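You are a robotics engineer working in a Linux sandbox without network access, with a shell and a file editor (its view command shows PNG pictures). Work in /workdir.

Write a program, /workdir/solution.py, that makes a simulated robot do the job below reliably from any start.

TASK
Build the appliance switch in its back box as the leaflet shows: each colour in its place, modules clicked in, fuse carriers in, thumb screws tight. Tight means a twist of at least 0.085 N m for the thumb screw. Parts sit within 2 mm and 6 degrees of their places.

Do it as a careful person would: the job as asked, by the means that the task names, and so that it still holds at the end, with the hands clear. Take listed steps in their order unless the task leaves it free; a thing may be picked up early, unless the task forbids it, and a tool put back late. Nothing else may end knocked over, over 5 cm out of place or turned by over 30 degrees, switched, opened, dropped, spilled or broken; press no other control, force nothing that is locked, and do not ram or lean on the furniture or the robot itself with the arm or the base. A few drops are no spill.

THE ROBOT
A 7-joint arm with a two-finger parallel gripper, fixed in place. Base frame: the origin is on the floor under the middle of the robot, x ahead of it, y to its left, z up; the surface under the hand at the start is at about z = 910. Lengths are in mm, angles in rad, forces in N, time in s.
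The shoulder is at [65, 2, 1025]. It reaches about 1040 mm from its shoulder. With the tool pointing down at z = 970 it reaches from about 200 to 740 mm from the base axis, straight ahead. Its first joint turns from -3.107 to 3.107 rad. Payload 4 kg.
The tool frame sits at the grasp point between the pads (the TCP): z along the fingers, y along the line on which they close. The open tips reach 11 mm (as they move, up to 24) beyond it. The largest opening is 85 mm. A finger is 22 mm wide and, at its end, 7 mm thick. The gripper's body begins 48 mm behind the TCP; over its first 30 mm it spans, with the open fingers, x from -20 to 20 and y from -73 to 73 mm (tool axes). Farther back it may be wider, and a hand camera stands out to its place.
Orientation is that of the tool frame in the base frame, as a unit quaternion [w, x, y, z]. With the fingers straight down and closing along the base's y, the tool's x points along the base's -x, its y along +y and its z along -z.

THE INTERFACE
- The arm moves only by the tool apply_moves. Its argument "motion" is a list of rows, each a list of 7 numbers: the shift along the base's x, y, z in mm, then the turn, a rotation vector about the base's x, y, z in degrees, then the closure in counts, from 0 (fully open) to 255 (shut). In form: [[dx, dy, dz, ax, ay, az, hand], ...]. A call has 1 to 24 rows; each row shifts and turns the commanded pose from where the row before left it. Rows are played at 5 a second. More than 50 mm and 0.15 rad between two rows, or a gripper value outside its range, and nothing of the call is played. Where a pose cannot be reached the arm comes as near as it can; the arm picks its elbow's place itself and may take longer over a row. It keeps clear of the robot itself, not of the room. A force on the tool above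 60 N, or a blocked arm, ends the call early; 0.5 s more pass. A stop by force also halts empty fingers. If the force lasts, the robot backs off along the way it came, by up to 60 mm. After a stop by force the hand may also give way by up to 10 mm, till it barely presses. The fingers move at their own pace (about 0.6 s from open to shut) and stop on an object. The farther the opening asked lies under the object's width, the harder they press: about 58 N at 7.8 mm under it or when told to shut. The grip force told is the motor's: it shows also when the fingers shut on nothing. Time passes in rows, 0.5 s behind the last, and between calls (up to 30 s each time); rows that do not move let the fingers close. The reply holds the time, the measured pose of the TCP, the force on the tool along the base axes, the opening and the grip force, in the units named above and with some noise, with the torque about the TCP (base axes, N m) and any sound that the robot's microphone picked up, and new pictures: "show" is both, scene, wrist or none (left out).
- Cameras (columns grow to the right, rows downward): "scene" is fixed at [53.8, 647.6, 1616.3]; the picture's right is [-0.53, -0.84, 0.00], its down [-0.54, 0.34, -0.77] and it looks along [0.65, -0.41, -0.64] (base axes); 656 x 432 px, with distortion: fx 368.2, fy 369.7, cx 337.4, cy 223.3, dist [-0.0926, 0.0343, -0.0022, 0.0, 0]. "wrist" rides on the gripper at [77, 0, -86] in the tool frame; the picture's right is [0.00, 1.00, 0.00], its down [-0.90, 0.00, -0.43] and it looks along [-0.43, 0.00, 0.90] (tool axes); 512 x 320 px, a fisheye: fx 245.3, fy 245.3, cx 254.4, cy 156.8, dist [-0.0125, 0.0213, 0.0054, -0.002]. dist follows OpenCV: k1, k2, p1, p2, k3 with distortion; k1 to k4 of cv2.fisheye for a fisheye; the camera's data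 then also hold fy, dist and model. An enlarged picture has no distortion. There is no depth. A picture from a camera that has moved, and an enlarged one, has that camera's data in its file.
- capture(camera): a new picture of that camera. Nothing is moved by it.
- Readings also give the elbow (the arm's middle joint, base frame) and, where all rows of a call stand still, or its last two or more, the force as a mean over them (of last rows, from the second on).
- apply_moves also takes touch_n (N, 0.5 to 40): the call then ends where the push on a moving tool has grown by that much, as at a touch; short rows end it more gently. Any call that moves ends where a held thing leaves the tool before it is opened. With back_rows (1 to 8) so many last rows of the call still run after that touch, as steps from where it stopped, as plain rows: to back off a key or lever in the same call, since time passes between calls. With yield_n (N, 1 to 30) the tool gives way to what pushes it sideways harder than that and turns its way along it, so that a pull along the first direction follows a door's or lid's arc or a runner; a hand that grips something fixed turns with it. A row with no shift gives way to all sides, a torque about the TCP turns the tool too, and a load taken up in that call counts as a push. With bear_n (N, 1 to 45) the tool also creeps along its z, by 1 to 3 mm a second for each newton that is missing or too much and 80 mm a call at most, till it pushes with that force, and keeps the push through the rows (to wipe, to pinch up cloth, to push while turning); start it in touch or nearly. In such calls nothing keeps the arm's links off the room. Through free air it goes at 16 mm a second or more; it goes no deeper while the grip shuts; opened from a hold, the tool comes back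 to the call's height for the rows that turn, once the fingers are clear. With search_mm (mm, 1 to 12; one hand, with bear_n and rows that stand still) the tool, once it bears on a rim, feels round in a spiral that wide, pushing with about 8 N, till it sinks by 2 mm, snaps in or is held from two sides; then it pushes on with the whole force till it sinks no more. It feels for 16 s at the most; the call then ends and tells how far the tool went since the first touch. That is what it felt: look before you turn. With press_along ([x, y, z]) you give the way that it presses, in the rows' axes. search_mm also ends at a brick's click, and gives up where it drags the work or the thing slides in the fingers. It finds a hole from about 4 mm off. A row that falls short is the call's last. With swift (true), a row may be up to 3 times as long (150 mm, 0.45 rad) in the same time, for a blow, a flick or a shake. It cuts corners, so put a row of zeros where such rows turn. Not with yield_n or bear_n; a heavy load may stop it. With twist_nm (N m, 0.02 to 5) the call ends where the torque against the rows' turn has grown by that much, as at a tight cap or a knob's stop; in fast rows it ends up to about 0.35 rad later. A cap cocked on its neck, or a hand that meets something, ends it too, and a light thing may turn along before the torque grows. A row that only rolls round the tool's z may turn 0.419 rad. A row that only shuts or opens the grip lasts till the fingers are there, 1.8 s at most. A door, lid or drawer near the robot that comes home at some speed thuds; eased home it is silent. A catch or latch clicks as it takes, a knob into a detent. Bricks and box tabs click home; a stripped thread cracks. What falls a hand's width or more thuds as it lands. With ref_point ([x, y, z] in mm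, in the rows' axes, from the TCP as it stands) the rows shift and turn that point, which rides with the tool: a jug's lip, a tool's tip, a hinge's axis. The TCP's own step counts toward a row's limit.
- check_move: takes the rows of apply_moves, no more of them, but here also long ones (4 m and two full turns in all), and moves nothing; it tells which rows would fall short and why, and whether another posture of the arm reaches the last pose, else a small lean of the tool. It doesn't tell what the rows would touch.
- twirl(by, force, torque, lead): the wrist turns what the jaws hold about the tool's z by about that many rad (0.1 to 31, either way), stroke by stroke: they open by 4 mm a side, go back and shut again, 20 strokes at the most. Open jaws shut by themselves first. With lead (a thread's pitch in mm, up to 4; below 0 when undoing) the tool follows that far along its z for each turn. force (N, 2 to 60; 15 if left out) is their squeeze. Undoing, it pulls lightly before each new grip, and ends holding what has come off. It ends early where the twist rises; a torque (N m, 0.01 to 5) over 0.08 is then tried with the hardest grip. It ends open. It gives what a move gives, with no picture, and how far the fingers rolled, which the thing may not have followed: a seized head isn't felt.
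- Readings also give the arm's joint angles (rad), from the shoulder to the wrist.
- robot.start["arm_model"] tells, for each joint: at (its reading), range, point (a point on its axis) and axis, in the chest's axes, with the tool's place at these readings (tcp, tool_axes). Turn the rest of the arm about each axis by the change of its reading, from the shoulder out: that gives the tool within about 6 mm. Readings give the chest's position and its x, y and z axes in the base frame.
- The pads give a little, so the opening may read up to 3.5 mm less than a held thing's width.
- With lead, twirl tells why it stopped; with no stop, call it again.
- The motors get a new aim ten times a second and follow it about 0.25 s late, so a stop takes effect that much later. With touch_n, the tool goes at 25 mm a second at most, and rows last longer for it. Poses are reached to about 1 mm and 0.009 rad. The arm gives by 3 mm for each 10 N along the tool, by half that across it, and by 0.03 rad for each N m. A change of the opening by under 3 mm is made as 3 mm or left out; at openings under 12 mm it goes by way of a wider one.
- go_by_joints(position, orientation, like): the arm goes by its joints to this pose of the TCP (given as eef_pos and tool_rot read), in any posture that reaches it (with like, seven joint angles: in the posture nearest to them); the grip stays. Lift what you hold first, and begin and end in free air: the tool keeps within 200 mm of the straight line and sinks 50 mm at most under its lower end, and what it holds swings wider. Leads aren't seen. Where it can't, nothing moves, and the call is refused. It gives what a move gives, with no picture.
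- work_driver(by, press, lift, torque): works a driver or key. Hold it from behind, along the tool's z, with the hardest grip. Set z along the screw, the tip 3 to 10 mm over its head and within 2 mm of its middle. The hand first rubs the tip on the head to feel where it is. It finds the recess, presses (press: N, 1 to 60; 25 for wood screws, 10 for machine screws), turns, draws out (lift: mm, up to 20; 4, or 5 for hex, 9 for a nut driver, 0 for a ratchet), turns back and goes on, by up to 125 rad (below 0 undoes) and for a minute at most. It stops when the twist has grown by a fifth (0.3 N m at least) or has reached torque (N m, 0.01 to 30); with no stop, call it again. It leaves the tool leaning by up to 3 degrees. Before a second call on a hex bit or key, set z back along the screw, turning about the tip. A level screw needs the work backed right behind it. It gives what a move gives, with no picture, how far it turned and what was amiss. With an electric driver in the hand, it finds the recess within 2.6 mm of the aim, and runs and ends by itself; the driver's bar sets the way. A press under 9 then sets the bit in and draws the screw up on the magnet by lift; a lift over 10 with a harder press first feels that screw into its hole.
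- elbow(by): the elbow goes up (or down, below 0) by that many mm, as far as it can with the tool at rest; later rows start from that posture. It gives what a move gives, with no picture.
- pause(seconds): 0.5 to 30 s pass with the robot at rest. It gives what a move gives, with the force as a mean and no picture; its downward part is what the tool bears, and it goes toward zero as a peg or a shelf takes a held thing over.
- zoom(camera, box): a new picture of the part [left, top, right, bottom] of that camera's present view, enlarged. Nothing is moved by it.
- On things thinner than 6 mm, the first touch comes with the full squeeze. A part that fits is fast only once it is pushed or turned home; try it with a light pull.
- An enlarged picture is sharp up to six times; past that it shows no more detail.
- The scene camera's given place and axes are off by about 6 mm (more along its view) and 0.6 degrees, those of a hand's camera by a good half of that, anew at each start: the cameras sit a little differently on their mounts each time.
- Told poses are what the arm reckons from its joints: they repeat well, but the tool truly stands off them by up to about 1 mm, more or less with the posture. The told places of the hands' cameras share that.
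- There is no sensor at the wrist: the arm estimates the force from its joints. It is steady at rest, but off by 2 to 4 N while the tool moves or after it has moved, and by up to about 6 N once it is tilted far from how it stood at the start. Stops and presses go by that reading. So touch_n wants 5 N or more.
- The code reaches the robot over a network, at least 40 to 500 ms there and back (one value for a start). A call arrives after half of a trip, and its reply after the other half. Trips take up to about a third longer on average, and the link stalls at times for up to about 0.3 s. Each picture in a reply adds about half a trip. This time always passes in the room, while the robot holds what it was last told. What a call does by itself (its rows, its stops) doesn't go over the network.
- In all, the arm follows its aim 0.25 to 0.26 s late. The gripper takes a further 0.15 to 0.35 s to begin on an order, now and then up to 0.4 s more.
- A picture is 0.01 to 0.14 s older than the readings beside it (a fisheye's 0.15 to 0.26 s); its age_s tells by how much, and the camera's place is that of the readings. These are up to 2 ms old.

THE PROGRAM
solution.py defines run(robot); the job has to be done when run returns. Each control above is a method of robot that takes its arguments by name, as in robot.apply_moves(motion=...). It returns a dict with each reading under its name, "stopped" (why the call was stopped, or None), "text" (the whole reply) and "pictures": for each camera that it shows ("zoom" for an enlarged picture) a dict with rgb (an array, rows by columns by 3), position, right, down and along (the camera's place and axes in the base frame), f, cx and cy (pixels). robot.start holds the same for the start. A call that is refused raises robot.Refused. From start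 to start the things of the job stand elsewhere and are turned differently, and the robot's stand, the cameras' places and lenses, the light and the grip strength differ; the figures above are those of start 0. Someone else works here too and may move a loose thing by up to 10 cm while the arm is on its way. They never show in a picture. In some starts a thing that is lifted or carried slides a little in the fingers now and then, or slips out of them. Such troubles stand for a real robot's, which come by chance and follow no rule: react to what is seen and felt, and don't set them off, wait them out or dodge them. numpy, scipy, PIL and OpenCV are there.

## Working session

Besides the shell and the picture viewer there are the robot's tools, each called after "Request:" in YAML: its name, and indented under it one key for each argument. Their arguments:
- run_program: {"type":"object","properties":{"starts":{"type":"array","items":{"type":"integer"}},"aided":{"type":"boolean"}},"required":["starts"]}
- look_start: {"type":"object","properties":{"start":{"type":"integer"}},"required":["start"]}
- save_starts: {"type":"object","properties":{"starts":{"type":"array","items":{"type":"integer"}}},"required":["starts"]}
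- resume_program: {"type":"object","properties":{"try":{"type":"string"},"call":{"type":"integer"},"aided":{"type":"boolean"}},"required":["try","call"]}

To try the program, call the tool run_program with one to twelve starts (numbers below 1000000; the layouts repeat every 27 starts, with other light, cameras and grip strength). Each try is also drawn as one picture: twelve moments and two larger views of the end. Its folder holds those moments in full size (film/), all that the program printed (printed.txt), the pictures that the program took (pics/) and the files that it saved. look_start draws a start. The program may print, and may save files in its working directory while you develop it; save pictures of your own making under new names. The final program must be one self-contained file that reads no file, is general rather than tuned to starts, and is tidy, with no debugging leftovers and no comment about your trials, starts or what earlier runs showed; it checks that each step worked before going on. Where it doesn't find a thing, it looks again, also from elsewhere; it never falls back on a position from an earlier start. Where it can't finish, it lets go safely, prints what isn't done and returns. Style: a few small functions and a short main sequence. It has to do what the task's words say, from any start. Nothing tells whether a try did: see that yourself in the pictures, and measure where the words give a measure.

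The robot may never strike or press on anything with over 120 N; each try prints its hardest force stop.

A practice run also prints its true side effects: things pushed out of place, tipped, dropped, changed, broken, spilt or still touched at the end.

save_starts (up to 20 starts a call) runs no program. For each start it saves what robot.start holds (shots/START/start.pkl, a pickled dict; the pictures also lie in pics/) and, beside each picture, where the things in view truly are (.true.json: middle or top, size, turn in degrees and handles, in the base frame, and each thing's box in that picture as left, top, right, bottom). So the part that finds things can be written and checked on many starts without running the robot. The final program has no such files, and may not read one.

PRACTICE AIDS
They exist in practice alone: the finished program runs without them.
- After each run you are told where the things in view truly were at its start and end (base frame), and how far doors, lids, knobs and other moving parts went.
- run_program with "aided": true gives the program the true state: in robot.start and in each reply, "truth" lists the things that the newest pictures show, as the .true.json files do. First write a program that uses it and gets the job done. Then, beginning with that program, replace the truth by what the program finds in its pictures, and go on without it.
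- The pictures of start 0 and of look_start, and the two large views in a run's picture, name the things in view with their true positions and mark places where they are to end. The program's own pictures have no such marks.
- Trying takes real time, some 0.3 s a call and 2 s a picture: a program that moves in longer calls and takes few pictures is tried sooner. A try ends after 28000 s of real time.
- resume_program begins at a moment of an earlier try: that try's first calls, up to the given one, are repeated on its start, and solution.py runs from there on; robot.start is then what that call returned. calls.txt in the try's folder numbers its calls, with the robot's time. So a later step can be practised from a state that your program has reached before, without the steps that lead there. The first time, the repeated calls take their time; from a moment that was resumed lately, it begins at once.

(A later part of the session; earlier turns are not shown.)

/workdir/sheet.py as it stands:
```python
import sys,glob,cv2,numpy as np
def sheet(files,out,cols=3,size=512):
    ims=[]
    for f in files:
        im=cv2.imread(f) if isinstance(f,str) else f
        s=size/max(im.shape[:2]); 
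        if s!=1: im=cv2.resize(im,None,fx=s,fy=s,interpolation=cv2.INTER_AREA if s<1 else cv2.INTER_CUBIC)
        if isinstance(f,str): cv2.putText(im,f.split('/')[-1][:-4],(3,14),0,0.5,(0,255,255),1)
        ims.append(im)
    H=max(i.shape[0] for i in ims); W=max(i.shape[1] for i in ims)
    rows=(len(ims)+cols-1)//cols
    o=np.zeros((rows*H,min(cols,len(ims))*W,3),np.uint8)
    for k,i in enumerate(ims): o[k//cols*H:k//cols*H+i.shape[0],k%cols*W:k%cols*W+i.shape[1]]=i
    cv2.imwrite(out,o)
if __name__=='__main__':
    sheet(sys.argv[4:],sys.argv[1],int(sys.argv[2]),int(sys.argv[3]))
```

```bash
cd /workdir && cat src/e_kinds.py src/f_room.py src/g_sight.py
```

```text
# ---------------------------------------------------------------- the parts

@dataclass(frozen=True, eq=False)
class Grasp:
    T: np.ndarray  # the tool's pose in the part's frame
    width: float
    cost: float


@dataclass(frozen=True, eq=False)
class Kind:
    name: str
    shape: Shape
    rests: tuple  # the ways in which it can lie, each with the period of its turn about the vertical
    steady: int  # how many of those it may be put down in
    grasps: list  # to move it about
    finals: list  # to put it into its seat
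    host: Shape  # what it goes into
    entry: float  # how far above its seat it meets the host
    push: float = 0
    proud: float = 0  # how far above its seat it is let go
    period: int = 360  # the turn that leaves it the same in its seat


@dataclass(eq=False)
class Part:
    kind: Kind
    T: np.ndarray
    seated: bool = False
    sure: bool = False  # whether it has been seen from close by

    @property
    def middle(self):
        return carry(self.T, self.kind.shape.middle)

    @property
    def cuboids(self):
        return self.T @ self.kind.shape.cuboids


SLANTS = (-32, -18, 0, 18, 32)


def grasps(point, across, width, way=-Z, tilts=(0,), cost=0):
    """Grasps that close along across, and come in along way with the fingers' leading corners to the point."""
    found = []
    for tilt, y in product(tilts, (across, -across)):
        z = carry(turn(across, tilt), way)
        side = z - (z @ way) * way
        found.append(Grasp(aimed(point + 11 * (side - norm(side) * way) - tip_reach(width) * z, z, y), width, cost))
    return found


def all_round(centre, across, width, reach, cost=0):
    return [grasp for way in (X, Y, Z, -X, -Y, -Z) if not way @ across
            for grasp in grasps(centre + reach * way, across, width, way, (-45, *SLANTS, 45), cost)]


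def module(name, shape):
    top = shape.corners[:, 2].max()
    return Kind(name, shape, ((turn(Y, -84.3), 360), (SAME, 180), (turn(X, 81.5), 360), (turn(Y, 180), 180)), 2,
                all_round(Z, Y, 42, 8) + all_round(Z, X, 26, 8, 0.3) + all_round((top - 22) / 2 * Z, Z, top + 22, 7, 1.5)
                + grasps(Z + 7 * X, Y, 42, -X, SLANTS[1:4], 1.5),
                grasps(3 * Z, Y, 32), FRAME, entry=22, push=40)


MODULES, FUSES = module("module", FUSE), module("fuse module", FUSE)
SWITCHES = {paint: module(f"{name} switch", SWITCH)
            for paint, name in ((RED, "red"), (BLUE, "blue"), (GREEN, "green"), (YELLOW, "yellow"))}
FRAMES = Kind("grid frame", FRAME, ((SAME, 180),), 1,
              [g for x, width in ((-14, 33), (0, 61), (14, 33)) for g in grasps(x * X + 1.5 * Z, X, width, -Z, SLANTS)]
              + [g for x in (-50, -25, 0, 25, 50) for g in grasps(x * X + 1.5 * Z, Y, 52.6, -Z, SLANTS, abs(x) / 50)],
              grasps(1.5 * Z, X, 61), BOX, entry=7.6, push=10, period=180)
PLATE_GRASPS = [g for y in (-ROW_Y, ROW_Y) for g in grasps(np.array([14, y, 2.5]), X, 33.4)]
PLATES = Kind("face plate", PLATE, ((SAME, 180),), 1,
              [g for y in (-ROW_Y, ROW_Y) for g in grasps(np.array([14, y, 1.5]), X, 33.4, -Z, (-18, 18), 1)],
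              PLATE_GRASPS, BOX, entry=17.5, proud=11.5)
SCREWS = Kind("thumb screw", SCREW, ((turn(X, 90), 360), (turn(X, 110), 360), (turn(X, 180), 1)), 1,
              [g for z, across, width, tilts, cost in ((29, X, 14, (-45, -22, 0, 22), 0), (20, X, 14, (0,), 1),
                                                       (38, X, 14, (0,), 1), (17.5, Z, 35, SLANTS, 1.5),
                                                       (2, X, 3.5, (-45, 0), 2))
               for g in grasps(z * Z - 5.4 * Y, across, width, -Y, tilts, cost)],
              grasps(29 * Z - 5.4 * Y, X, 14, -Y, (45, 60)), PLATE, entry=15, proud=5, period=20)
CARRIERS = Kind("fuse carrier", CARRIER, ((SAME, 180), (turn(Y, 90), 90)), 2,
                all_round(12 * Z, Y, 24, 4) + all_round(12 * Z, X, 12, 4)
                + grasps(19.5 * Z, Y, 24, -Z, SLANTS[1:4], 1.5) + grasps(19.5 * Z, X, 12, -Z, SLANTS[1:4], 1.5),
                grasps(15 * Z, Y, 24), FUSE, entry=12, push=25, period=180)
BOXES = Kind("back box", BOX, (), 0, [], [], None, 0)

LEVEL = 49.5  # of the grid frames' top
STEPS = ([(FRAMES, shift(0, y, LEVEL - 8)) for y in (ROW_Y, -ROW_Y)]
         + [(SWITCHES[paint], shift(x, y, LEVEL))
            for paint, x, y in ((RED, -42, ROW_Y), (BLUE, 14, ROW_Y), (GREEN, -42, -ROW_Y), (YELLOW, 14, -ROW_Y))]
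         + [(FUSES, shift(x, y, LEVEL)) for y in (ROW_Y, -ROW_Y) for x in (-14, 42)]
         + [(PLATES, shift(0, 0, LEVEL))]
         + [(SCREWS, shift(x, 0, LEVEL - 7)) for x in (-SCREW_X, SCREW_X)]
         + [(CARRIERS, shift(x, y, LEVEL + 2)) for y in (ROW_Y, -ROW_Y) for x in (-14, 42)])


def laid(shape, R, point):
    """The shape turned by R, with its middle over the point and its underside level with it."""
    T = R @ shift(-shape.middle)
    return shift(point - carry(T, shape.corners)[:, 2].min() * Z) @ T
# ---------------------------------------------------------------- the room

TOP_HEIGHT = 910
TOP = cuboid((-2000, 2000), (-2000, 2000), (-200, -2))
ROOM = np.array([cuboid((-2000, 2000), (445, 900), (0, 900)), cuboid((-2000, 310), (128, 900), (498, 900)),
                 cuboid((-2000, 310), (95, 900), (525, 900))])
FIXTURES = np.array([cuboid((-96, 96), (-90, 90), (0, 18)), cuboid((232, 339), (-102, 31), (0, 22)),
                     cuboid((233, 317), (75, 106), (0, 22)), cuboid((-700, -428), (-3, 300), (0, 112)),
                     cuboid((-472, -438), (-112, -78), (0, 15)), cuboid((-700, -490), (-118, -65), (0, 100))])
LEAFLET_LEAN = turn(X, -29.5)
HOVER = 60  # how far back from a grasp the hand looks at it


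class Cell:
    """The arm and what is known of the things around it. A held part's pose is kept in the tool frame."""

    def __init__(self, robot):
        self.arm, self.parts, self.held, self.grasp, self.bench = Arm(robot), [], None, None, SAME
        self.leaflet = shift(0, 205, 0) @ LEAFLET_LEAN @ cuboid((-400, 400), (0, 60), (0, 320))
        globals()['CELL'] = self  # dev

    @property
    def loose(self):
        return [part for part in self.parts if not part.seated]

    def things(self, *without):
        """The cuboids of all that stands on the work top."""
        return np.vstack([self.bench @ FIXTURES, [self.bench @ self.leaflet],
                          *(part.cuboids for part in self.parts if part not in without)])

    def obstacles(self, *without):
        return np.vstack([[self.bench @ TOP], self.bench @ ROOM, self.things(*without)])

    def load(self):
        """The cuboids of the fingers and of what they hold, in the tool frame."""
        openings = sorted((round(self.arm.opening), round(self.arm.asked)))
        return np.vstack([fingers(*openings), self.held.cuboids if self.held else NOTHING])

    def route(self, goal):
        """Free rows from the tool to the goal, or None."""
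        start, load, obstacles = self.arm.T, self.load(), self.obstacles()
        margin = min(25, *(gap(body(T, load), obstacles) - 1 for T in (start, goal)))
        slack = min(0, *leeway(np.array([start, goal]))) - 0.04
        between = [[], [home(goal[:3, 3])], [home(start[:3, 3]), home(goal[:3, 3])]]
        for vias, height in product(between, (0, 100, 140, 180)):
            over = [raised(T, max(0, self.bench[2, 3] + height - T[2, 3])) for T in (start, goal)]
            corners = [start, over[0], *vias, over[1], goal]
            legs = [glide(a, b) for a, b in zip(corners, corners[1:]) if max(apart(a, b)) > 0.01] or [[goal]]
            rows = [T for leg in legs for T in leg + leg[-1:]]
            halfway = [a @ twist(untwist(inv(a) @ b) / 2) for a, b in zip([start] + rows, rows)]
            if leeway(np.array(rows)).min() > slack and all(
                    gap(body(T, load), obstacles) > margin for T in rows + halfway):
                return rows + [goal]

    def travel(self, goal):
        rows = self.route(goal)
        if not rows:
            raise Trouble("there is no free way")
        self.arm.move(rows)

    def look(self, point, distance, radius, lean=(30, 0, 0)):
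        """A view of the point. The tool leans outward, leans sideways and is spun about as given."""
        load, obstacles, options = self.load(), self.obstacles(), []
        radial = turn(Z, heading(point - SHOULDER))
        for *angles, share in product(range(0, 61, 15), range(-30, 31, 15), range(-120, 121, 30), (1, 0.8)):
            R = radial @ turn(Y, -angles[0]) @ turn(X, 180 + angles[1]) @ turn(Z, angles[2]) @ self.arm.camera
            T = pose(R[:3, :3], point - distance * share * R[:3, 2]) @ inv(self.arm.camera)
            options.append((norm(np.subtract(angles, lean) / (15, 15, 30)) + 8 * (1 - share), T))
        for _, T in sorted(options, key=lambda option: option[0]):
            if leeway(T) > 0.1 and gap(body(T, load), obstacles) > 20 and self.route(T):
                self.travel(T)
                return self.arm.view(point, radius)
        raise Trouble("there is no place to look from")
# ---------------------------------------------------------------- finding things

def identify(view, part, covers):
    """Sets a module's kind by the colour of its rocker, if the rocker's place is in sight."""
    eye = carry(inv(part.T), view.eye)
    points = np.stack(np.meshgrid(np.linspace(-7, 7, 8), np.linspace(-11, 11, 8), (15, 16, 17)), -1).reshape(1, -1, 3)
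    seen = (SWITCH.cast(eye, points[0] - eye)[0] == ANY) & view.sees(carry(part.T, points[0]), covers)
    if seen.sum() > 10:
        shares = view.sample(view.paints, carry(part.T, points))[0, seen].mean(0)
        paint = max(SWITCHES, key=lambda paint: shares[paint])
        part.kind = SWITCHES[paint] if shares[paint] > 0.12 else FUSES
        part.share = round(float(shares[paint]), 2), int(seen.sum())  # dev


def locate(view, part, poses, radius, covers):
    """Moves the part to where the picture shows it, near one of the poses. Tells whether it is there."""
    shape = part.kind.shape
    T, match = search(view, shape, poses, radius, 0.6 + shape.radius / 40, covers)
    part.match, part.support = match, 0  # dev
    if match < 0.25:
        return False
    T, support = refine([view], shape, T, (1.5, 1.5, 0.3, 0.5, 0.5, 2 if shape.radius > 50 else 5), covers)
    part.support = support  # dev
    if support < 0.35:
        return False
    part.T, part.sure = T, part.sure or norm(view.eye - part.middle) < 240
    if part.kind.host is FRAME:
        identify(view, part, covers)
    return True


SIGNS = ((PLATES, (LIGHT,), 60, 0.6), (CARRIERS, (ORANGE,), 5, 0.45), (MODULES, (DARK, LIGHT), 12, 0.8),
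         (FRAMES, (DARK,), 18, 0.3), (SCREWS, (METAL,), 5, 0.45))


def discover(cell, view, kind, paints, size, least):
    """Adds the parts of a kind that show in the picture, where its paints are not those of a known thing."""
    shape, level = kind.shape, cell.bench[2, 3]
    grid = view.ground(view.onto(view.eye + view.T[:3, 2], level), 130, 2)[0]
    free = view.sees(grid) & (abs(carry(inv(cell.bench), grid)[..., :2] - (-20, 85)) < (410, 220)).all(-1)
    beneath = [part for part in cell.loose if kind is SCREWS and part.kind is FRAMES]
    for frame in beneath:
        view.fade(frame.cuboids)
    signs, untried = view.paints[..., paints].max(2), np.ones(free.shape)
    for _ in range(12):
        covers = cell.things(*beneath)
        heat = view.sample(signs * (1 - view.mask(grown(covers, 3))), grid)[..., 0] * free
        heat = (blur(heat, size / 3) - (kind is SCREWS) * blur(view.sample(signs, grid)[..., 0], 8) / 2) * untried
        if heat.max() < least:
            break
        seed = grid[np.unravel_index(heat.argmax(), heat.shape)]
        untried *= norm(grid - seed, axis=2) > shape.radius
        poses = [laid(shape, pose(cell.bench[:3, :3]) @ turn(Z, angle - 90) @ rest, view.onto(seed, level + 8) - 8 * Z)
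                 for rest, period in kind.rests for angle in range(0, period, 6 if shape.radius > 50 else 15)]
        part = Part(kind, poses[0])
        with suppress(Trouble):
            if locate(view, part, poses, 0.8 * shape.radius, covers) and in_sight(view, part, NOTHING):
                cell.parts.append(part)
                log('  new', show(cell, part))  # dev


def in_sight(view, part, covers):
    return view.sees(carry(part.T, part.kind.shape.corners), covers).mean() > 0.8


def observe(cell, view, target=None):
    """Brings what is known of the loose parts up to date with the picture."""
    for part in cell.loose:
        covers = cell.things(part, *(p for p in cell.loose if part.kind is SCREWS and p.kind is FRAMES))
        if part is target or in_sight(view, part, covers):
            with suppress(Trouble):
                if not locate(view, part, [part.T], 6, covers):
                    cell.parts.remove(part)
                log('  seen' if part in cell.parts else '  gone', show(cell, part))  # dev
    for sign in SIGNS:
        if sum(p.kind is sign[0] and p.seated for p in cell.parts) < max(1, sum(kind is sign[0] for kind, _ in STEPS)):
            discover(cell, view, *sign)


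def missing(cell):
    """The kinds of which fewer parts are known than the job needs."""
    kinds = [kind for kind, _ in STEPS]
    return {kind for kind in kinds if sum(part.kind is kind for part in cell.parts) < kinds.count(kind)}


def survey(cell, lean=(45, 0, 0), thorough=False):
    """Looks over the work top, nearest places first, and then closely at what is in doubt."""
    points = [carry(cell.bench, (x, y, 10)) for x in (-350, -185, -20, 145, 310) for y in (-30, 175)]
    point = cell.arm.T[:3, 3]
    while points and (thorough or missing(cell)):
        point = points.pop(norm(np.array(points) - point, axis=1).argmin())
        observe(cell, cell.look(point, 330, 190, lean))
    for part in cell.loose:
        if part in cell.parts and (part.kind is MODULES or part.kind in (SCREWS, FRAMES) and not part.sure):
            observe(cell, cell.look(part.middle, 190, part.kind.shape.radius + 40), part)


def calibrate(cell):
    """Finds how the camera sits on the hand and where the box stands, from views all round it."""
    views, fits, corners = [], [], np.array([[x, y, 45] for x in (-65, 65) for y in (-65, 65)])
    for lean in ((30, 0, 0), (0, 0, 120), (0, 0, 0), (0, 0, -120), (45, 0, -60)):
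        views.append(cell.look(carry(cell.bench, 45 * Z), 210, 110, lean))
        T, support = refine(views[-1:], BOX, fits[0] if fits else cell.bench,
                            (3, 3, 3, 0.3, 0.3, 0.7) if fits else (8, 8, 3, 0.3, 0.3, 1.5))
        log('calib', untwist(inv(cell.bench) @ T), support)  # dev
        if support < 0.4:
            raise Trouble("the back box was not found")
        fits.append(T)
    sigma = np.array([3, 3, 3, 0.4, 0.4, 0.4, 20, 20, 1, 0.01, 0.01, 5])

    def misses(x):
        return np.hstack([x / sigma, *(2 * (
            view.project(carry(view.T @ inv(twist(x[:6])) @ inv(view.T) @ cell.bench @ twist(x[6:]), corners))
            - view.project(carry(T, corners))).ravel() for view, T in zip(views, fits))])

    x = least_squares(misses, 0 * sigma, loss="soft_l1").x
    log('mount', x, abs(misses(x)[12:]).reshape(len(views), -1).max(1) / 2)  # dev
    cell.arm.camera, cell.bench = cell.arm.camera @ twist(x[:6]), cell.bench @ twist(x[6:])


def place_leaflet(cell, view):
    poses = [cell.bench @ shift(-45, 240, 0) @ turn(Z, angle) @ LEAFLET_LEAN for angle in range(-10, 11, 2)]
    T, support = refine([view], LEAFLET, search(view, LEAFLET_FOOT, poses, 220, 4)[0], (4, 4, 0.2, 0.5, 0.5, 1))
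    log('leaflet', untwist(inv(cell.bench) @ T @ inv(LEAFLET_LEAN)), support)  # dev
    if support > 0.6:
        cell.leaflet = inv(cell.bench) @ T @ cuboid((-222, 222), (-6, 40), (0, 312))


def find_bench(cell):
    """Finds the box, the face plate's stand and the leaflet."""
    arm, sightings = cell.arm, []
    arm.unwind()
    for pan in (0, -40, 40):
        ahead = SHOULDER * (1, 1, 0) + carry(turn(Z, pan), 430 * X) + TOP_HEIGHT * Z
        arm.move(glide(arm.T, home(ahead)) + [home(ahead)] * 2)
        arm.straighten()
        view = arm.view(carry(arm.T @ arm.camera, 400 * Z), 1000)
        poses = [laid(BENCH, turn(Z, pan + angle), ahead) for angle in range(-120, -59, 3)]
        sightings.append((*search(view, BENCH, poses, 330, 3), view))
        log('lookout', pan, untwist(sightings[-1][0]), sightings[-1][1])  # dev
    for cell.bench, _, view in sorted(sightings, key=lambda sighting: -sighting[1]):
        with suppress(Trouble):
            cell.parts = [Part(BOXES, cell.bench, True)]
            place_leaflet(cell, view)
            calibrate(cell)
            cell.parts = [Part(BOXES, cell.bench, True), Part(PLATES, cell.bench @ PLATE_STAND)]
            return
    raise Trouble("the back box was not found")
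```

```bash
cd /workdir && cat src/h_plan.py src/i_work.py src/j_main.py src/z_dev.py
```

```text
# ---------------------------------------------------------------- planning

def resting_places(cell, part):
    """Poses for the part at a few places of the work top that have room and are in easy reach."""
    things, shape, spots = cell.things(part), part.kind.shape, []
    points = carry(cell.bench, [(x, y, 0) for x in range(-380, 201, 20) for y in range(-80, 201, 20)])
    merits = np.array([gap(shift(point)[None] @ cuboid((-1, 1), (-1, 1), (0, 40)), things, shape.radius + 35)
                       - max(abs(norm((point - SHOULDER)[:2]) - 450), 70) / 3 - norm(point - part.middle) / 40
                       for point in points])
    for _ in range(5):
        spots.append(points[merits.argmax()])
        merits[norm(points - spots[-1], axis=1) < 70] = -np.inf
    poses = [laid(shape, turn(Z, angle) @ rest, spot)
             for spot in spots for rest, _ in part.kind.rests[:part.kind.steady] for angle in range(0, 360, 30)]
    return [T for T in poses if gap(T @ shape.cuboids, things) > 12]


def beneath(cell, part):
    """The grid frames, if the part is a screw: those may lie on them."""
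    return [other for other in cell.loose if part.kind is SCREWS and other.kind is FRAMES]


def clearance(cell, part, tool, width):
    """How much room the hand has around the part, just clear of it, and on its way in."""
    tips, obstacles = tool @ fingers(width, width + 5), cell.obstacles(part, *beneath(cell, part))
    if lowest(tips) < cell.bench[2, 3] + 0.3:
        return 0
    return min(gap(tips, obstacles[1:]), *(gap(body(T, NOTHING), obstacles) - 2 for T in (tool, backed(tool, HOVER))))


def way_out(cell, part, tool):
    """Rows that take the gripped part up, sliding it out first where something overhangs it; or None."""
    things, cuboids = cell.things(part, *beneath(cell, part)), grown(part.cuboids, -1.5)
    for length, angle in [(0, 0), *product((20, 40, 60), range(0, 360, 45))]:
        aside = length * turn(Z, angle)[:3, 0]
        moves = [shift(2 * Z + aside * k / 4) for k in range(1, 5)] + [shift(z * Z + aside) for z in (8, 14, 20, 30, 45)]
        if all(gap(M @ cuboids, things) > min(length / 5, 0 if M[2, 3] < 10 else 4) for M in moves) and all(
                leeway(M @ tool) > 0 for M in moves):
            return [M @ tool for M in moves[0 if length else 4:]]


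def effort(tools):
    """The cost of tool poses by their tilt and their reach."""
    spare = np.minimum.reduce([leeway(T) for T in (tools, backed(tools, HOVER), raised(tools, 45))])
    return np.where((spare > 0.02) & (tools[..., 2, 2] < -0.3), 2 + tools[..., 2, 2] + 3 * (0.25 - spare).clip(0), np.inf)


def plan(cell, part, seat=None):
    """The first hop on the cheapest way of a part into its seat, or else to any free place: the grasp,
    the pose to put it in, and whether that is the last. Poses and grasps are the nodes of a graph."""
    kind, places = part.kind, resting_places(cell, part)
    seats = [] if seat is None else [raised(seat @ turn(Z, angle), kind.proud + 1) for angle in range(0, 360, kind.period)]
    poses, choices = np.array([part.T, *seats, *places]), kind.finals + kind.grasps
    costs = effort(poses[:, None] @ np.array([grasp.T for grasp in choices])) + [grasp.cost for grasp in choices]
    costs[1:len(seats) + 1, len(kind.finals):] = np.inf
    unchecked, n = np.ones(costs.shape, bool), len(poses)
    while True:
        rows, columns = np.nonzero(np.isfinite(costs))
        graph = csr_matrix((costs[rows, columns], (rows, columns + n)), (n + len(choices),) * 2)
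        totals, before = csgraph.dijkstra(graph, False, 0, True)
        path = [1 + totals[1:len(seats) + 1 if seats else n].argmin()]
        if np.isinf(totals[path[0]]):
            raise Trouble("there is no way to take it")
        while path[0]:
            path.insert(0, before[path[0]])
        edges = [(min(pair), max(pair) - n) for pair in zip(path, path[1:])]
        if not any(unchecked[edge] for edge in edges):
            log('plan', kind.name, [(int(p), int(g), round(float(costs[p, g]), 1)) for p, g in edges], (~unchecked).sum())  # dev
            return choices[path[1] - n], poses[path[2]], len(path) == 3
        for p, g in filter(unchecked.__getitem__, edges):
            room = clearance(cell, part, poses[p] @ choices[g].T, choices[g].width)
            costs[p, g], unchecked[p, g] = costs[p, g] + 5 / room if room > 0.7 else np.inf, False
# ---------------------------------------------------------------- handling

def opening_for(cell, part, tool, width):
    """An opening that clears the part, as widely as the things around allow."""
    return width + np.clip(2 * clearance(cell, part, tool, width), 5, 13)


def approach(cell, part, grasp):
    """Hovers at the grasp and looks. Tells whether the part is still as it was taken to be."""
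    arm, before, kind = cell.arm, part.T, part.kind
    arm.asked = grasp.width + 13
    cell.travel(backed(part.T @ grasp.T, HOVER))
    observe(cell, arm.view(part.middle, kind.shape.radius + 35), part)
    if part not in cell.parts or part.kind is not kind:
        raise Trouble(f"the {kind.name} is not where it was")
    moved, turned = apart(before, part.T)
    return moved < 6 and turned < 12 and clearance(cell, part, part.T @ grasp.T, grasp.width) > 0.3


def take(cell, part, grasp):
    """Grips the part from the hover pose, and lifts it."""
    arm, tool = cell.arm, part.T @ grasp.T
    rows = way_out(cell, part, tool)
    if not rows:
        raise Trouble("something lies over it")
    arm.asked = opening_for(cell, part, tool, grasp.width)
    arm.settle(backed(tool, HOVER - 25))
    left = arm.feel(tool, 7)
    log('take', part.kind.name, grasp.width, 'left', left, untwist(inv(tool) @ arm.T))  # dev
    if left < (9 if part.kind is SCREWS else 3):
        arm.grip(grasp.width - 9)
    if abs(arm.opening - grasp.width) > 2.5 or arm.asked > grasp.width:
        retreat(arm, grasp.width + 9)
        raise Trouble(f"the {part.kind.name} could not be gripped")
    part.T = shift((inv(arm.T) @ tool)[:3, 3] * (1, 0, 1)) @ inv(grasp.T)
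    cell.held, cell.grasp = part, grasp
    cell.parts.remove(part)
    arm.move(rows)
    check_grip(cell)


def check_grip(cell):
    if cell.held and cell.arm.opening < max(cell.grasp.width - 4, 1.5):
        name, cell.held = cell.held.kind.name, None
        raise Trouble(f"the {name} slipped out of the fingers")


def retreat(arm, opening):
    arm.grip(opening)
    arm.move(line(arm.T, backed(arm.T, HOVER), 20))


def release(cell, T):
    """Lets go of the held part, which comes to lie at T, and backs off."""
    part, cell.held = cell.held, None
    part.T = T
    cell.parts.append(part)
    retreat(cell.arm, opening_for(cell, part, cell.arm.T, cell.grasp.width))


def put_down(cell, T):
    arm, tool = cell.arm, T @ inv(cell.held.T)
    cell.travel(raised(tool, 30))
    left = arm.feel(raised(tool, -4))
    if left > 8:
        left = arm.feel(raised(tool, -4), 9)
    log('put down', cell.held.kind.name, left - 4, untwist(inv(cell.bench) @ T))  # dev
    check_grip(cell)
    release(cell, T)


def aim(cell, seat):
    """Fits the held part and its host to one picture. Gives the seat as it shows there."""
    arm, part = cell.arm, cell.held
    host = min((p for p in cell.parts if p.seated and p.kind.shape is part.kind.host),
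               key=lambda p: norm(p.middle - seat[:3, 3]))
    held = Part(part.kind, arm.T @ part.T)
    view = arm.view((held.middle + raised(seat, part.kind.entry)[:3, 3]) / 2, part.kind.shape.radius + 25)
    for scale in (1, 3):
        T, support = refine([view], part.kind.shape, held.T, (1.2 * scale, 0.2, 0.8 * scale, 0.3, 1.5 * scale, 0.3), axes=arm.T)
        log('in hand', untwist(inv(arm.T) @ T @ inv(held.T) @ arm.T @ shift(carry(part.T, part.kind.shape.middle)))
            - np.r_[carry(part.T, part.kind.shape.middle), 0, 0, 0], support)  # dev
        if support > 0.45:
            break
    else:
        raise Trouble(f"the {part.kind.name} has turned in the fingers")
    part.T, covers = inv(arm.T) @ T, np.vstack([cell.things(host)[len(FIXTURES):], T @ part.kind.shape.cuboids])
    T, support = refine([view], host.kind.shape, host.T, (0.8, 0.8, 0.4, 0.1, 0.1, 0.4), grown(covers, -0.3), cell.bench)
    log('host', untwist(inv(seat) @ T @ inv(host.T) @ seat), support)  # dev
    return T @ inv(host.T) @ seat if support > 0.3 else seat


def insert(cell, seat):
    """Puts the held part into its seat, pushes it home, lets go and looks whether it stays."""
    arm, part, kind = cell.arm, cell.held, cell.held.kind
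    cell.travel(raised(seat, kind.entry + 20) @ inv(part.T))
    check_grip(cell)
    tool = aim(cell, seat) @ inv(part.T)

    def height():
        check_grip(cell)
        return arm.T[2, 3] - tool[2, 3]

    arm.settle(raised(tool, kind.entry + 3))
    arm.feel(raised(tool, -2))
    log('touch', height(), untwist(inv(tool) @ arm.T))  # dev
    if kind.push and height() > 1.5:
        arm.bear(12, 5)
        log('bore', height())  # dev
    if height() > kind.entry - 2.5:
        arm.bear(10, 8, search_mm=4)
        log('searched', height(), untwist(inv(tool) @ arm.T))  # dev
    if kind.push and height() < kind.entry - 2.5:
        arm.bear(kind.push, 12)
        log('pushed', height(), untwist(inv(tool) @ arm.T))  # dev
    arm.bear(2, 5)
    if height() > kind.proud + 2.5:
        raise Trouble(f"the {kind.name} does not go in")
    release(cell, seat)
    part.seated = True
    if kind is SCREWS:
        tighten(cell, part)
    view = arm.view(part.middle, kind.shape.radius + 25)
    T, support = refine([view], kind.shape, seat, (0.7, 0.7, 2, 0.5, 0.5, 0.5), grown(cell.things(part), -0.3))  # dev
    log('seated', kind.name, untwist(inv(seat) @ T), support)  # dev


def tighten(cell, screw):
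    """Turns a thumb screw that stands in its hole until it is tight at two tries in a row."""
    arm, stops = cell.arm, 0
    tools = [screw.T @ turn(Z, angle) @ grasps(32 * Z, Y, 14)[0].T for angle in range(0, 360, 30)]
    tool = min(tools, key=lambda T: abs(joints_for(T)[6]))
    arm.asked = 26
    cell.travel(backed(tool, 40))
    view = arm.view(screw.middle, 40)
    T, support = refine([view], SCREW, raised(screw.T, 5), (1, 1, 1, 2, 2, 0.01), grown(cell.things(screw), -0.3))
    log('screw stands', untwist(inv(screw.T) @ T), support)  # dev
    arm.settle(backed(tool, 15))
    if arm.feel(tool, 7) > 2:
        raise Trouble("the fingers do not get round the thumb screw")
    for _ in range(8):
        stopped = arm.read(arm.robot.twirl(by=12.5, force=15, torque=0.13, lead=0.8))
        stops = stops + 1 if stopped and "twist" in stopped else 0
        log('twirled', stops, arm.T[2, 3] - tool[2, 3])  # dev
        if stops == 2:
            break
    arm.asked = arm.opening
    arm.move(line(arm.T, raised(arm.T, HOVER), 20))
    arm.unwind()
    arm.straighten()
    if stops < 2:
        raise Trouble("the thumb screw does not get tight")


def move_part(cell, part, seat=None):
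    """Brings a part into its seat, or else to a free place, with as many new grips as that takes."""
    for _ in range(7):
        grasp, T, last = plan(cell, part, seat)
        if not approach(cell, part, grasp):
            continue
        for screw in cell.loose:
            if part.kind is FRAMES and screw.kind is SCREWS and gap(screw.cuboids, part.cuboids) < 2:
                move_part(cell, screw)
                break
        else:
            take(cell, part, grasp)
            if last and seat is not None:
                return insert(cell, raised(T, -part.kind.proud - 1))
            put_down(cell, T)
            if last:
                return
    raise Trouble(f"the {part.kind.name} does not stay as it is put")


def recover(cell, attempt):
    """Gets clear, lays down what is held, and looks for what is missing."""
    arm = cell.arm
    arm.play(line(arm.T, raised(arm.T, max(0, cell.bench[2, 3] + 150 - arm.T[2, 3])), 15))
    with suppress(Trouble):
        check_grip(cell)
    if cell.held:
        lay_down(cell)
    arm.straighten()
    arm.asked = 85
    survey(cell, (45, 0, (0, 60, -60)[attempt % 3]))


def lay_down(cell):
    places = np.array(resting_places(cell, cell.held))
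    tools = places @ inv(cell.held.T)
    for k in effort(tools).argsort():
        if clearance(cell, cell.held, tools[k], cell.grasp.width) > 2 and np.isfinite(effort(tools[k])):
            return put_down(cell, places[k])
    raise Trouble("there is no place to lay it down")


def fit_part(cell, kind, seat):
    """Does one step of the leaflet, and tries again where something goes wrong."""
    for attempt in range(8):
        try:
            if attempt:
                recover(cell, attempt - 1)
            parts = [p for p in cell.loose if p.kind is kind] or [p for p in cell.loose if p.kind is MODULES and kind.host is FRAME]
            if not parts:
                raise Trouble(f"no {kind.name} was found")
            parts.sort(key=lambda part: norm(part.middle - seat[:3, 3]))
            return move_part(cell, parts[attempt // 2 % len(parts)], seat)
        except Trouble as trouble:
            last = trouble
            log('TROUBLE', trouble)  # dev
    raise last
# ---------------------------------------------------------------- the job

def run(robot):
    cell, steps = Cell(robot), list(STEPS)
    try:
        find_bench(cell)
        survey(cell, thorough=True)
        while steps:
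            fit_part(cell, steps[0][0], cell.bench @ steps[0][1])
            steps.pop(0)
    except Trouble as trouble:
        print(f"Stopped, as {trouble}. Not fitted:", ", ".join(kind.name for kind, _ in steps))
    cell.arm.play(line(cell.arm.T, raised(cell.arm.T, 60)))
import pickle, time
np.set_printoptions(precision=2, suppress=True, linewidth=220)
LOG = open('log.txt', 'w')
class Spy:
    n = 0; t = 0; truth = []
    def __init__(self, robot):
        self.robot, self.start, self.Refused = robot, robot.start, robot.Refused
        self.file = open('calls.pkl', 'wb'); self.keep('start', {}, robot.start)
    def keep(self, name, kw, r):
        Spy.t = r.get('t', Spy.t); Spy.truth = r.get('truth') or Spy.truth
        r = dict(r); r['pictures'] = {k: {a: b for a, b in p.items() if a != 'rgb'} for k, p in r.get('pictures', {}).items()}
        pickle.dump((Spy.n, name, kw, r), self.file); self.file.flush()
    def __getattr__(self, name):
        def call(**kw):
            Spy.n += 1; Spy.last = name, {k: v for k, v in kw.items() if k not in ('motion', 'position', 'orientation', 'like')}, len(kw.get('motion', ''))
            dump()
            r = getattr(self.robot, name)(**kw); self.keep(name, kw, r); return r
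        return call
def log(*a): print(f'[{Spy.n} {Spy.t:.0f}s]', *(round(float(x), 2) if isinstance(x, (float, np.floating)) else x for x in a), file=LOG, flush=True)
def note(a):
    r = a.reply; known = ('t:','eef_pos','tool_rot','wrist_force','moment','opening','grip_force','joint','elbow','chest','mean force','stopped in','truth')
    log('   .', getattr(Spy, 'last', ''), r['eef_pos'], 'F', r['wrist_force'], 'op', r['opening'], 'q3', r['joint angles'][2], ' | '.join(l for l in r['text'].split('\n') if not l.startswith(known))[:200] if Spy.n else '')
_run = run
def run(robot):
    _run(Spy(robot)); log('end, cpu', time.process_time())
def show(cell, p):
    s = f"{p.kind.name} {carry(inv(cell.bench), p.middle).round(1)} up {p.T[2,:3].round(1)} m {getattr(p,'match',0):.2f} s {getattr(p,'support',0):.2f} {getattr(p,'share','')}"
    T = [t for t in Spy.truth if p.kind.name.split()[-1] in t['name']]
    if T:
        t = min(T, key=lambda t: norm(t['centre'] - p.middle)); s += f" | {t['name'][:6]} err {(p.middle - t['centre']).round(1)}"
    return s
STATES = open('states.pkl', 'wb')
def dump():
    c = globals().get('CELL'); f = lambda p: (p.kind.name, p.T, p.seated, p.sure)
    if c and Spy.last[0] == 'zoom':
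        pickle.dump((Spy.n, dict(parts=[f(p) for p in c.parts], held=c.held and f(c.held), grasp=c.grasp and (c.grasp.T, c.grasp.width, c.grasp.cost), bench=c.bench, leaflet=c.leaflet,
                    camera=c.arm.camera, gains=c.arm.gains, T=c.arm.T, opening=c.arm.opening, asked=c.arm.asked, lens={k: (v if k != 'rgb' else v[..., :1] * 0) for k, v in c.arm.lens.items()} if Spy.n < 12 else None)), STATES); STATES.flush()
```

```bash
cd /workdir && cat dev.py && cat p2.py && ls runs runs/016_start2 && cat start0/pics/000_wrist.json | head -40
```

```text
import pickle,sys,json,glob,time,os
sys.path.insert(0,'/workdir')
def _load():
    for f in sorted(glob.glob('/workdir/src/[a-y]_*.py')):
        exec(compile(open(f).read(),f,'exec'),globals())
_load()
from sheet import sheet
np.set_printoptions(precision=2,suppress=True,linewidth=200)
def start(s): return pickle.load(open(f'/workdir/shots/{s}/start.pkl','rb'))
def truth(s):
    out=[]
    for f in sorted(glob.glob(f'/workdir/shots/{s}/pics/*.true.json')):
        j=json.load(open(f))
        for t in (j if isinstance(j,list) else j['things']):
            if not any(t['name']==o['name'] and t['centre']==o['centre'] for o in out): out.append(t)
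    return out
def true_bench(s):
    p=[t for t in truth(s) if t['name']=='face plate'][0]
    return shift(*p['centre'][:2],910)@turn(Z,p['yaw'])@shift(-285.5,35.5,0)
def tpose(t):
    n=t['name']; c=np.array(t['centre']); R=turn(Z,t['yaw'])
    if 'module' in n: sh=FUSE if 'fuse' in n else SWITCH; R=R@turn(Y,-t['tilt'])
    elif 'screw' in n: sh=SCREW; R=R@turn(X,t['tilt'])
    else: sh={'grid frame':FRAME,'fuse carrier':CARRIER,'face plate':PLATE}[n]
    return sh,shift(c)@R@shift(-sh.middle)
def loadpic(f):
    f=f[:-4] if f.endswith('.png') else f
    d=json.load(open(f+'.json')); d['rgb']=cv2.imread(f+'.png')[:,:,::-1].copy(); return d
def pinhole(p):
    p=dict(p); K=np.array([[p['f'],0,p['cx']],[0,p['fy'],p['cy']],[0,0,1]]); K2=K.copy(); K2[1,1]=p['f']
    if p['model']=='radial': p['rgb']=cv2.undistort(p['rgb'],K,np.array(p['dist'],float),None,K2)
    else:
        K2[0,0]=K2[1,1]=p['f']=200; p['rgb']=cv2.fisheye.undistortImage(p['rgb'],K,np.array(p['dist'],float),None,K2)
    return p
def bgr(view): return np.clip(view.rgb*255,0,255).astype(np.uint8)[:,:,::-1].copy()
def draw(im,view,shape,T,col=(0,255,0)):
    s=im.shape[1]/view.size[0]
    for u in (view.project(carry(T,shape.outline(carry(inv(T),view.eye))[0]))+.5)*s-.5:
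        if abs(u).max()<4000: cv2.circle(im,(int(u[0]*16),int(u[1]*16)),6,col,-1,cv2.LINE_AA,4)
    return im
def wire(im,view,cuboids,col=(0,255,255)):
    s=im.shape[1]/view.size[0]; C=np.array(list(product((-1,1),repeat=3)))
    for B in cuboids:
        P=carry(B,C)
        for i in range(8):
            for j in range(i):
                if abs(C[i]-C[j]).sum()==2:
                    Q=P[i]+(P[j]-P[i])*np.linspace(0,1,20)[:,None]; Q=Q[(Q-view.eye)@view.T[:3,2]>15]
                    if len(Q)>1: cv2.line(im,*[tuple((view.project(q)*s).clip(-3e4,3e4).astype(int).tolist()) for q in (Q[0],Q[-1])],col,1,cv2.LINE_AA)
    return im
def log(*a): pass
def note(a): pass
def calls(run):
    run=glob.glob(f'/workdir/runs/{run}')[0]; out=[]; f=open(run+'/calls.pkl','rb')
    while True:
        try: out.append(pickle.load(f))
        except Exception: break
    return out
class Fake:
    """Kinematic stand-in."""
    class Refused(Exception): pass
    def __init__(s,k):
        s.start=start(k); s.T=pose(Rotation.from_quat(np.roll(s.start['tool_rot'],-1)).as_matrix(),s.start['eef_pos']); s.o=85; s.t=0; s.cam=inv(s.T)@camera_pose(s.start['pictures']['wrist'])
    def reply(s): return dict(stopped=None,text='',t=s.t,eef_pos=s.T[:3,3].copy(),tool_rot=np.roll(Rotation.from_matrix(s.T[:3,:3]).as_quat(),1),opening=s.o,wrist_force=[0,0,0],**{'joint angles':joints_for(s.T)})
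    def apply_moves(s,motion,**k):
        for r in motion:
            assert norm(r[:3])<=50 and norm(r[3:6])<=8.59,r
            s.T=pose((turn(r[3:6])@s.T)[:3,:3],s.T[:3,3]+r[:3]); s.o=(255-r[6])/3; s.t+=.2
        s.t+=.7; return s.reply()
    def go_by_joints(s,position,orientation,like): s.T=pose(Rotation.from_quat(np.roll(orientation,-1)).as_matrix(),position); return s.reply()
    def zoom(s,camera,box):
        C=s.T@s.cam; return dict(pictures=dict(zoom=dict(rgb=np.zeros((64,64,3),np.uint8),position=C[:3,3],right=C[:3,0],down=C[:3,1],along=C[:3,2],f=50,cx=32,cy=32)))
def tool(r): return pose(Rotation.from_quat(np.roll(r['tool_rot'],-1)).as_matrix(),r['eef_pos'])
def views(run,mount=SAME,only=None):
    """[View with .n .truth .tool] of a run"""
    C=calls(run); fs=sorted(glob.glob(f'/workdir/runs/{run}/pics/*zoom.png')); out=[]; k=0
    w=wood_colour(np.float32(loadpic(glob.glob(f'/workdir/runs/{run}/pics/000_wrist.png')[0])['rgb']/255)); gains=WOOD*w[1]/w
    cam=inv(tool(C[0][3]))@camera_pose(C[0][3]['pictures']['wrist'])@mount
    for n,name,kw,r in C:
        if 'eef_pos' in r: T,o=tool(r),round(r['opening'])
        if name=='zoom':
            if only is None or only(k,n):
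                v=View(loadpic(fs[k]),T@cam,T@np.vstack([fingers(o-1,o+2),PALM[:2]]),gains); v.n,v.truth,v.tool,v.o=n,r.get('truth'),T,o; out.append(v)
            k+=1
    return out
def show(cell,p): return f"{p.kind.name} {carry(inv(cell.bench), p.middle).round(1)} m {getattr(p,'match',0):.2f} s {getattr(p,'support',0):.2f}"
KINDS={k.name:k for k in [k for k,_ in STEPS]+[MODULES,BOXES]}
_st={}
def states(run):
    if run not in _st:
        f=open(f'/workdir/runs/{run}/states.pkl','rb'); out={}
        while True:
            try: n,d=pickle.load(f); out[n]=d
            except Exception: break
        _st[run]=out
    return _st[run]
def restore(run,n):
    """(cell, view) as they stood at zoom call n (before the picture was used)"""
    S=states(run); d=S[n]; fs=sorted(glob.glob(f'/workdir/runs/{run}/pics/*zoom.png')); k=sorted(S).index(n)
    c=Cell.__new__(Cell); a=c.arm=Arm.__new__(Arm); P=lambda t: Part(KINDS[t[0]],*t[1:])
    c.parts=[P(t) for t in d['parts']]; c.held=d['held'] and P(d['held']); c.grasp=d['grasp'] and Grasp(*d['grasp']); c.bench,c.leaflet=d['bench'],d['leaflet']
    for key in ('camera','gains','T','opening','asked'): setattr(a,key,d[key])
    o=round(a.opening); v=View(loadpic(fs[k]),a.T@a.camera,a.T@np.vstack([fingers(o-1,o+2),PALM[:2]]),a.gains); a.view=lambda *x:v
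    return c,v
def overlay(c,v,scale=1,text=''):
    im=cv2.resize(bgr(v),None,fx=scale,fy=scale)
    for p in c.parts+([Part(c.held.kind,c.arm.T@c.held.T)] if c.held else []):
        if (p.middle-v.eye)@v.T[:3,2]>40 and abs(v.project(p.middle)-256).max()<400:
            pts=carry(p.T,p.kind.shape.outline(carry(inv(p.T),v.eye))[0]); pts=pts[v.sees(pts,grown(c.things(p),-.3))]
            for u in (v.project(pts)+.5)*scale-.5: cv2.circle(im,(int(u[0]*16),int(u[1]*16)),8,(255,255,0) if p.seated else (0,255,0),-1,cv2.LINE_AA,4)
    cv2.putText(im,str(text),(3,16),0,.55,(0,255,255),1); return im
exec(open('/tmp/p1.py').read().split("if __name__")[0])
for s in map(int,sys.argv[1:]):
    cell=setup(s)
    for kind,seat in STEPS:
        seat=cell.bench@seat; c=[p for p in cell.loose if p.kind is kind]
        if not c: continue
        part=c[0]
        try: plan(cell,part,seat)
        except Trouble:
            G=kind.finals+kind.grasps; e=effort(part.T@np.array([g.T for g in G])); cr=np.array([(1 if clearance(cell,part,part.T@g.T,g.width)>.7 else np.inf) if np.isfinite(x) else np.inf for g,x in zip(G,e)])
            S=raised(seat,kind.proud+1); es=effort(S@np.array([g.T for g in kind.finals]))
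            near=sorted((round(gap(part.cuboids,p.cuboids,60)),p.kind.name) for p in cell.parts if p is not part)[:3]
            print(s,kind.name,carry(inv(cell.bench),part.middle).round(),'r',round(norm((part.middle-SHOULDER)[:2])),'reach',np.isfinite(e).sum(),'free',np.isfinite(cr).sum(),'seat',es,[round(float(clearance(cell,part,S@g.T,g.width)),1) for g in kind.finals],'places',len(resting_places(cell,part)),near)
        part.T,part.seated=seat,True
runs:
002_start1
003_start0
004_start0
005_start0
006_start1
006_start10
006_start3
006_start5
006_start7
006_start8
007_start0
008_start0
009_start0
010_start0
011_start0
012_start0
013_start0
014_start0
015_start0
015_start10
015_start11
015_start2
015_start3
015_start4
015_start6
015_start7
015_start8
015_start9
016_start2

runs/016_start2:
calls.pkl
calls.txt
film
film.png
log.txt
pics
printed.txt
solution.py
states.pkl
{"position": [300.6, 2.6, 1301.5], "right": [0.0024, 1.0, 0.0015], "down": [0.9023, -0.0028, 0.4311], "along": [0.4311, 0.0003, -0.9023], "f": 245.3, "cx": 254.4, "cy": 156.8, "fy": 245.3, "dist": [-0.0125, 0.0213, 0.0054, -0.002], "model": "fisheye", "age_s": 0.234}
```

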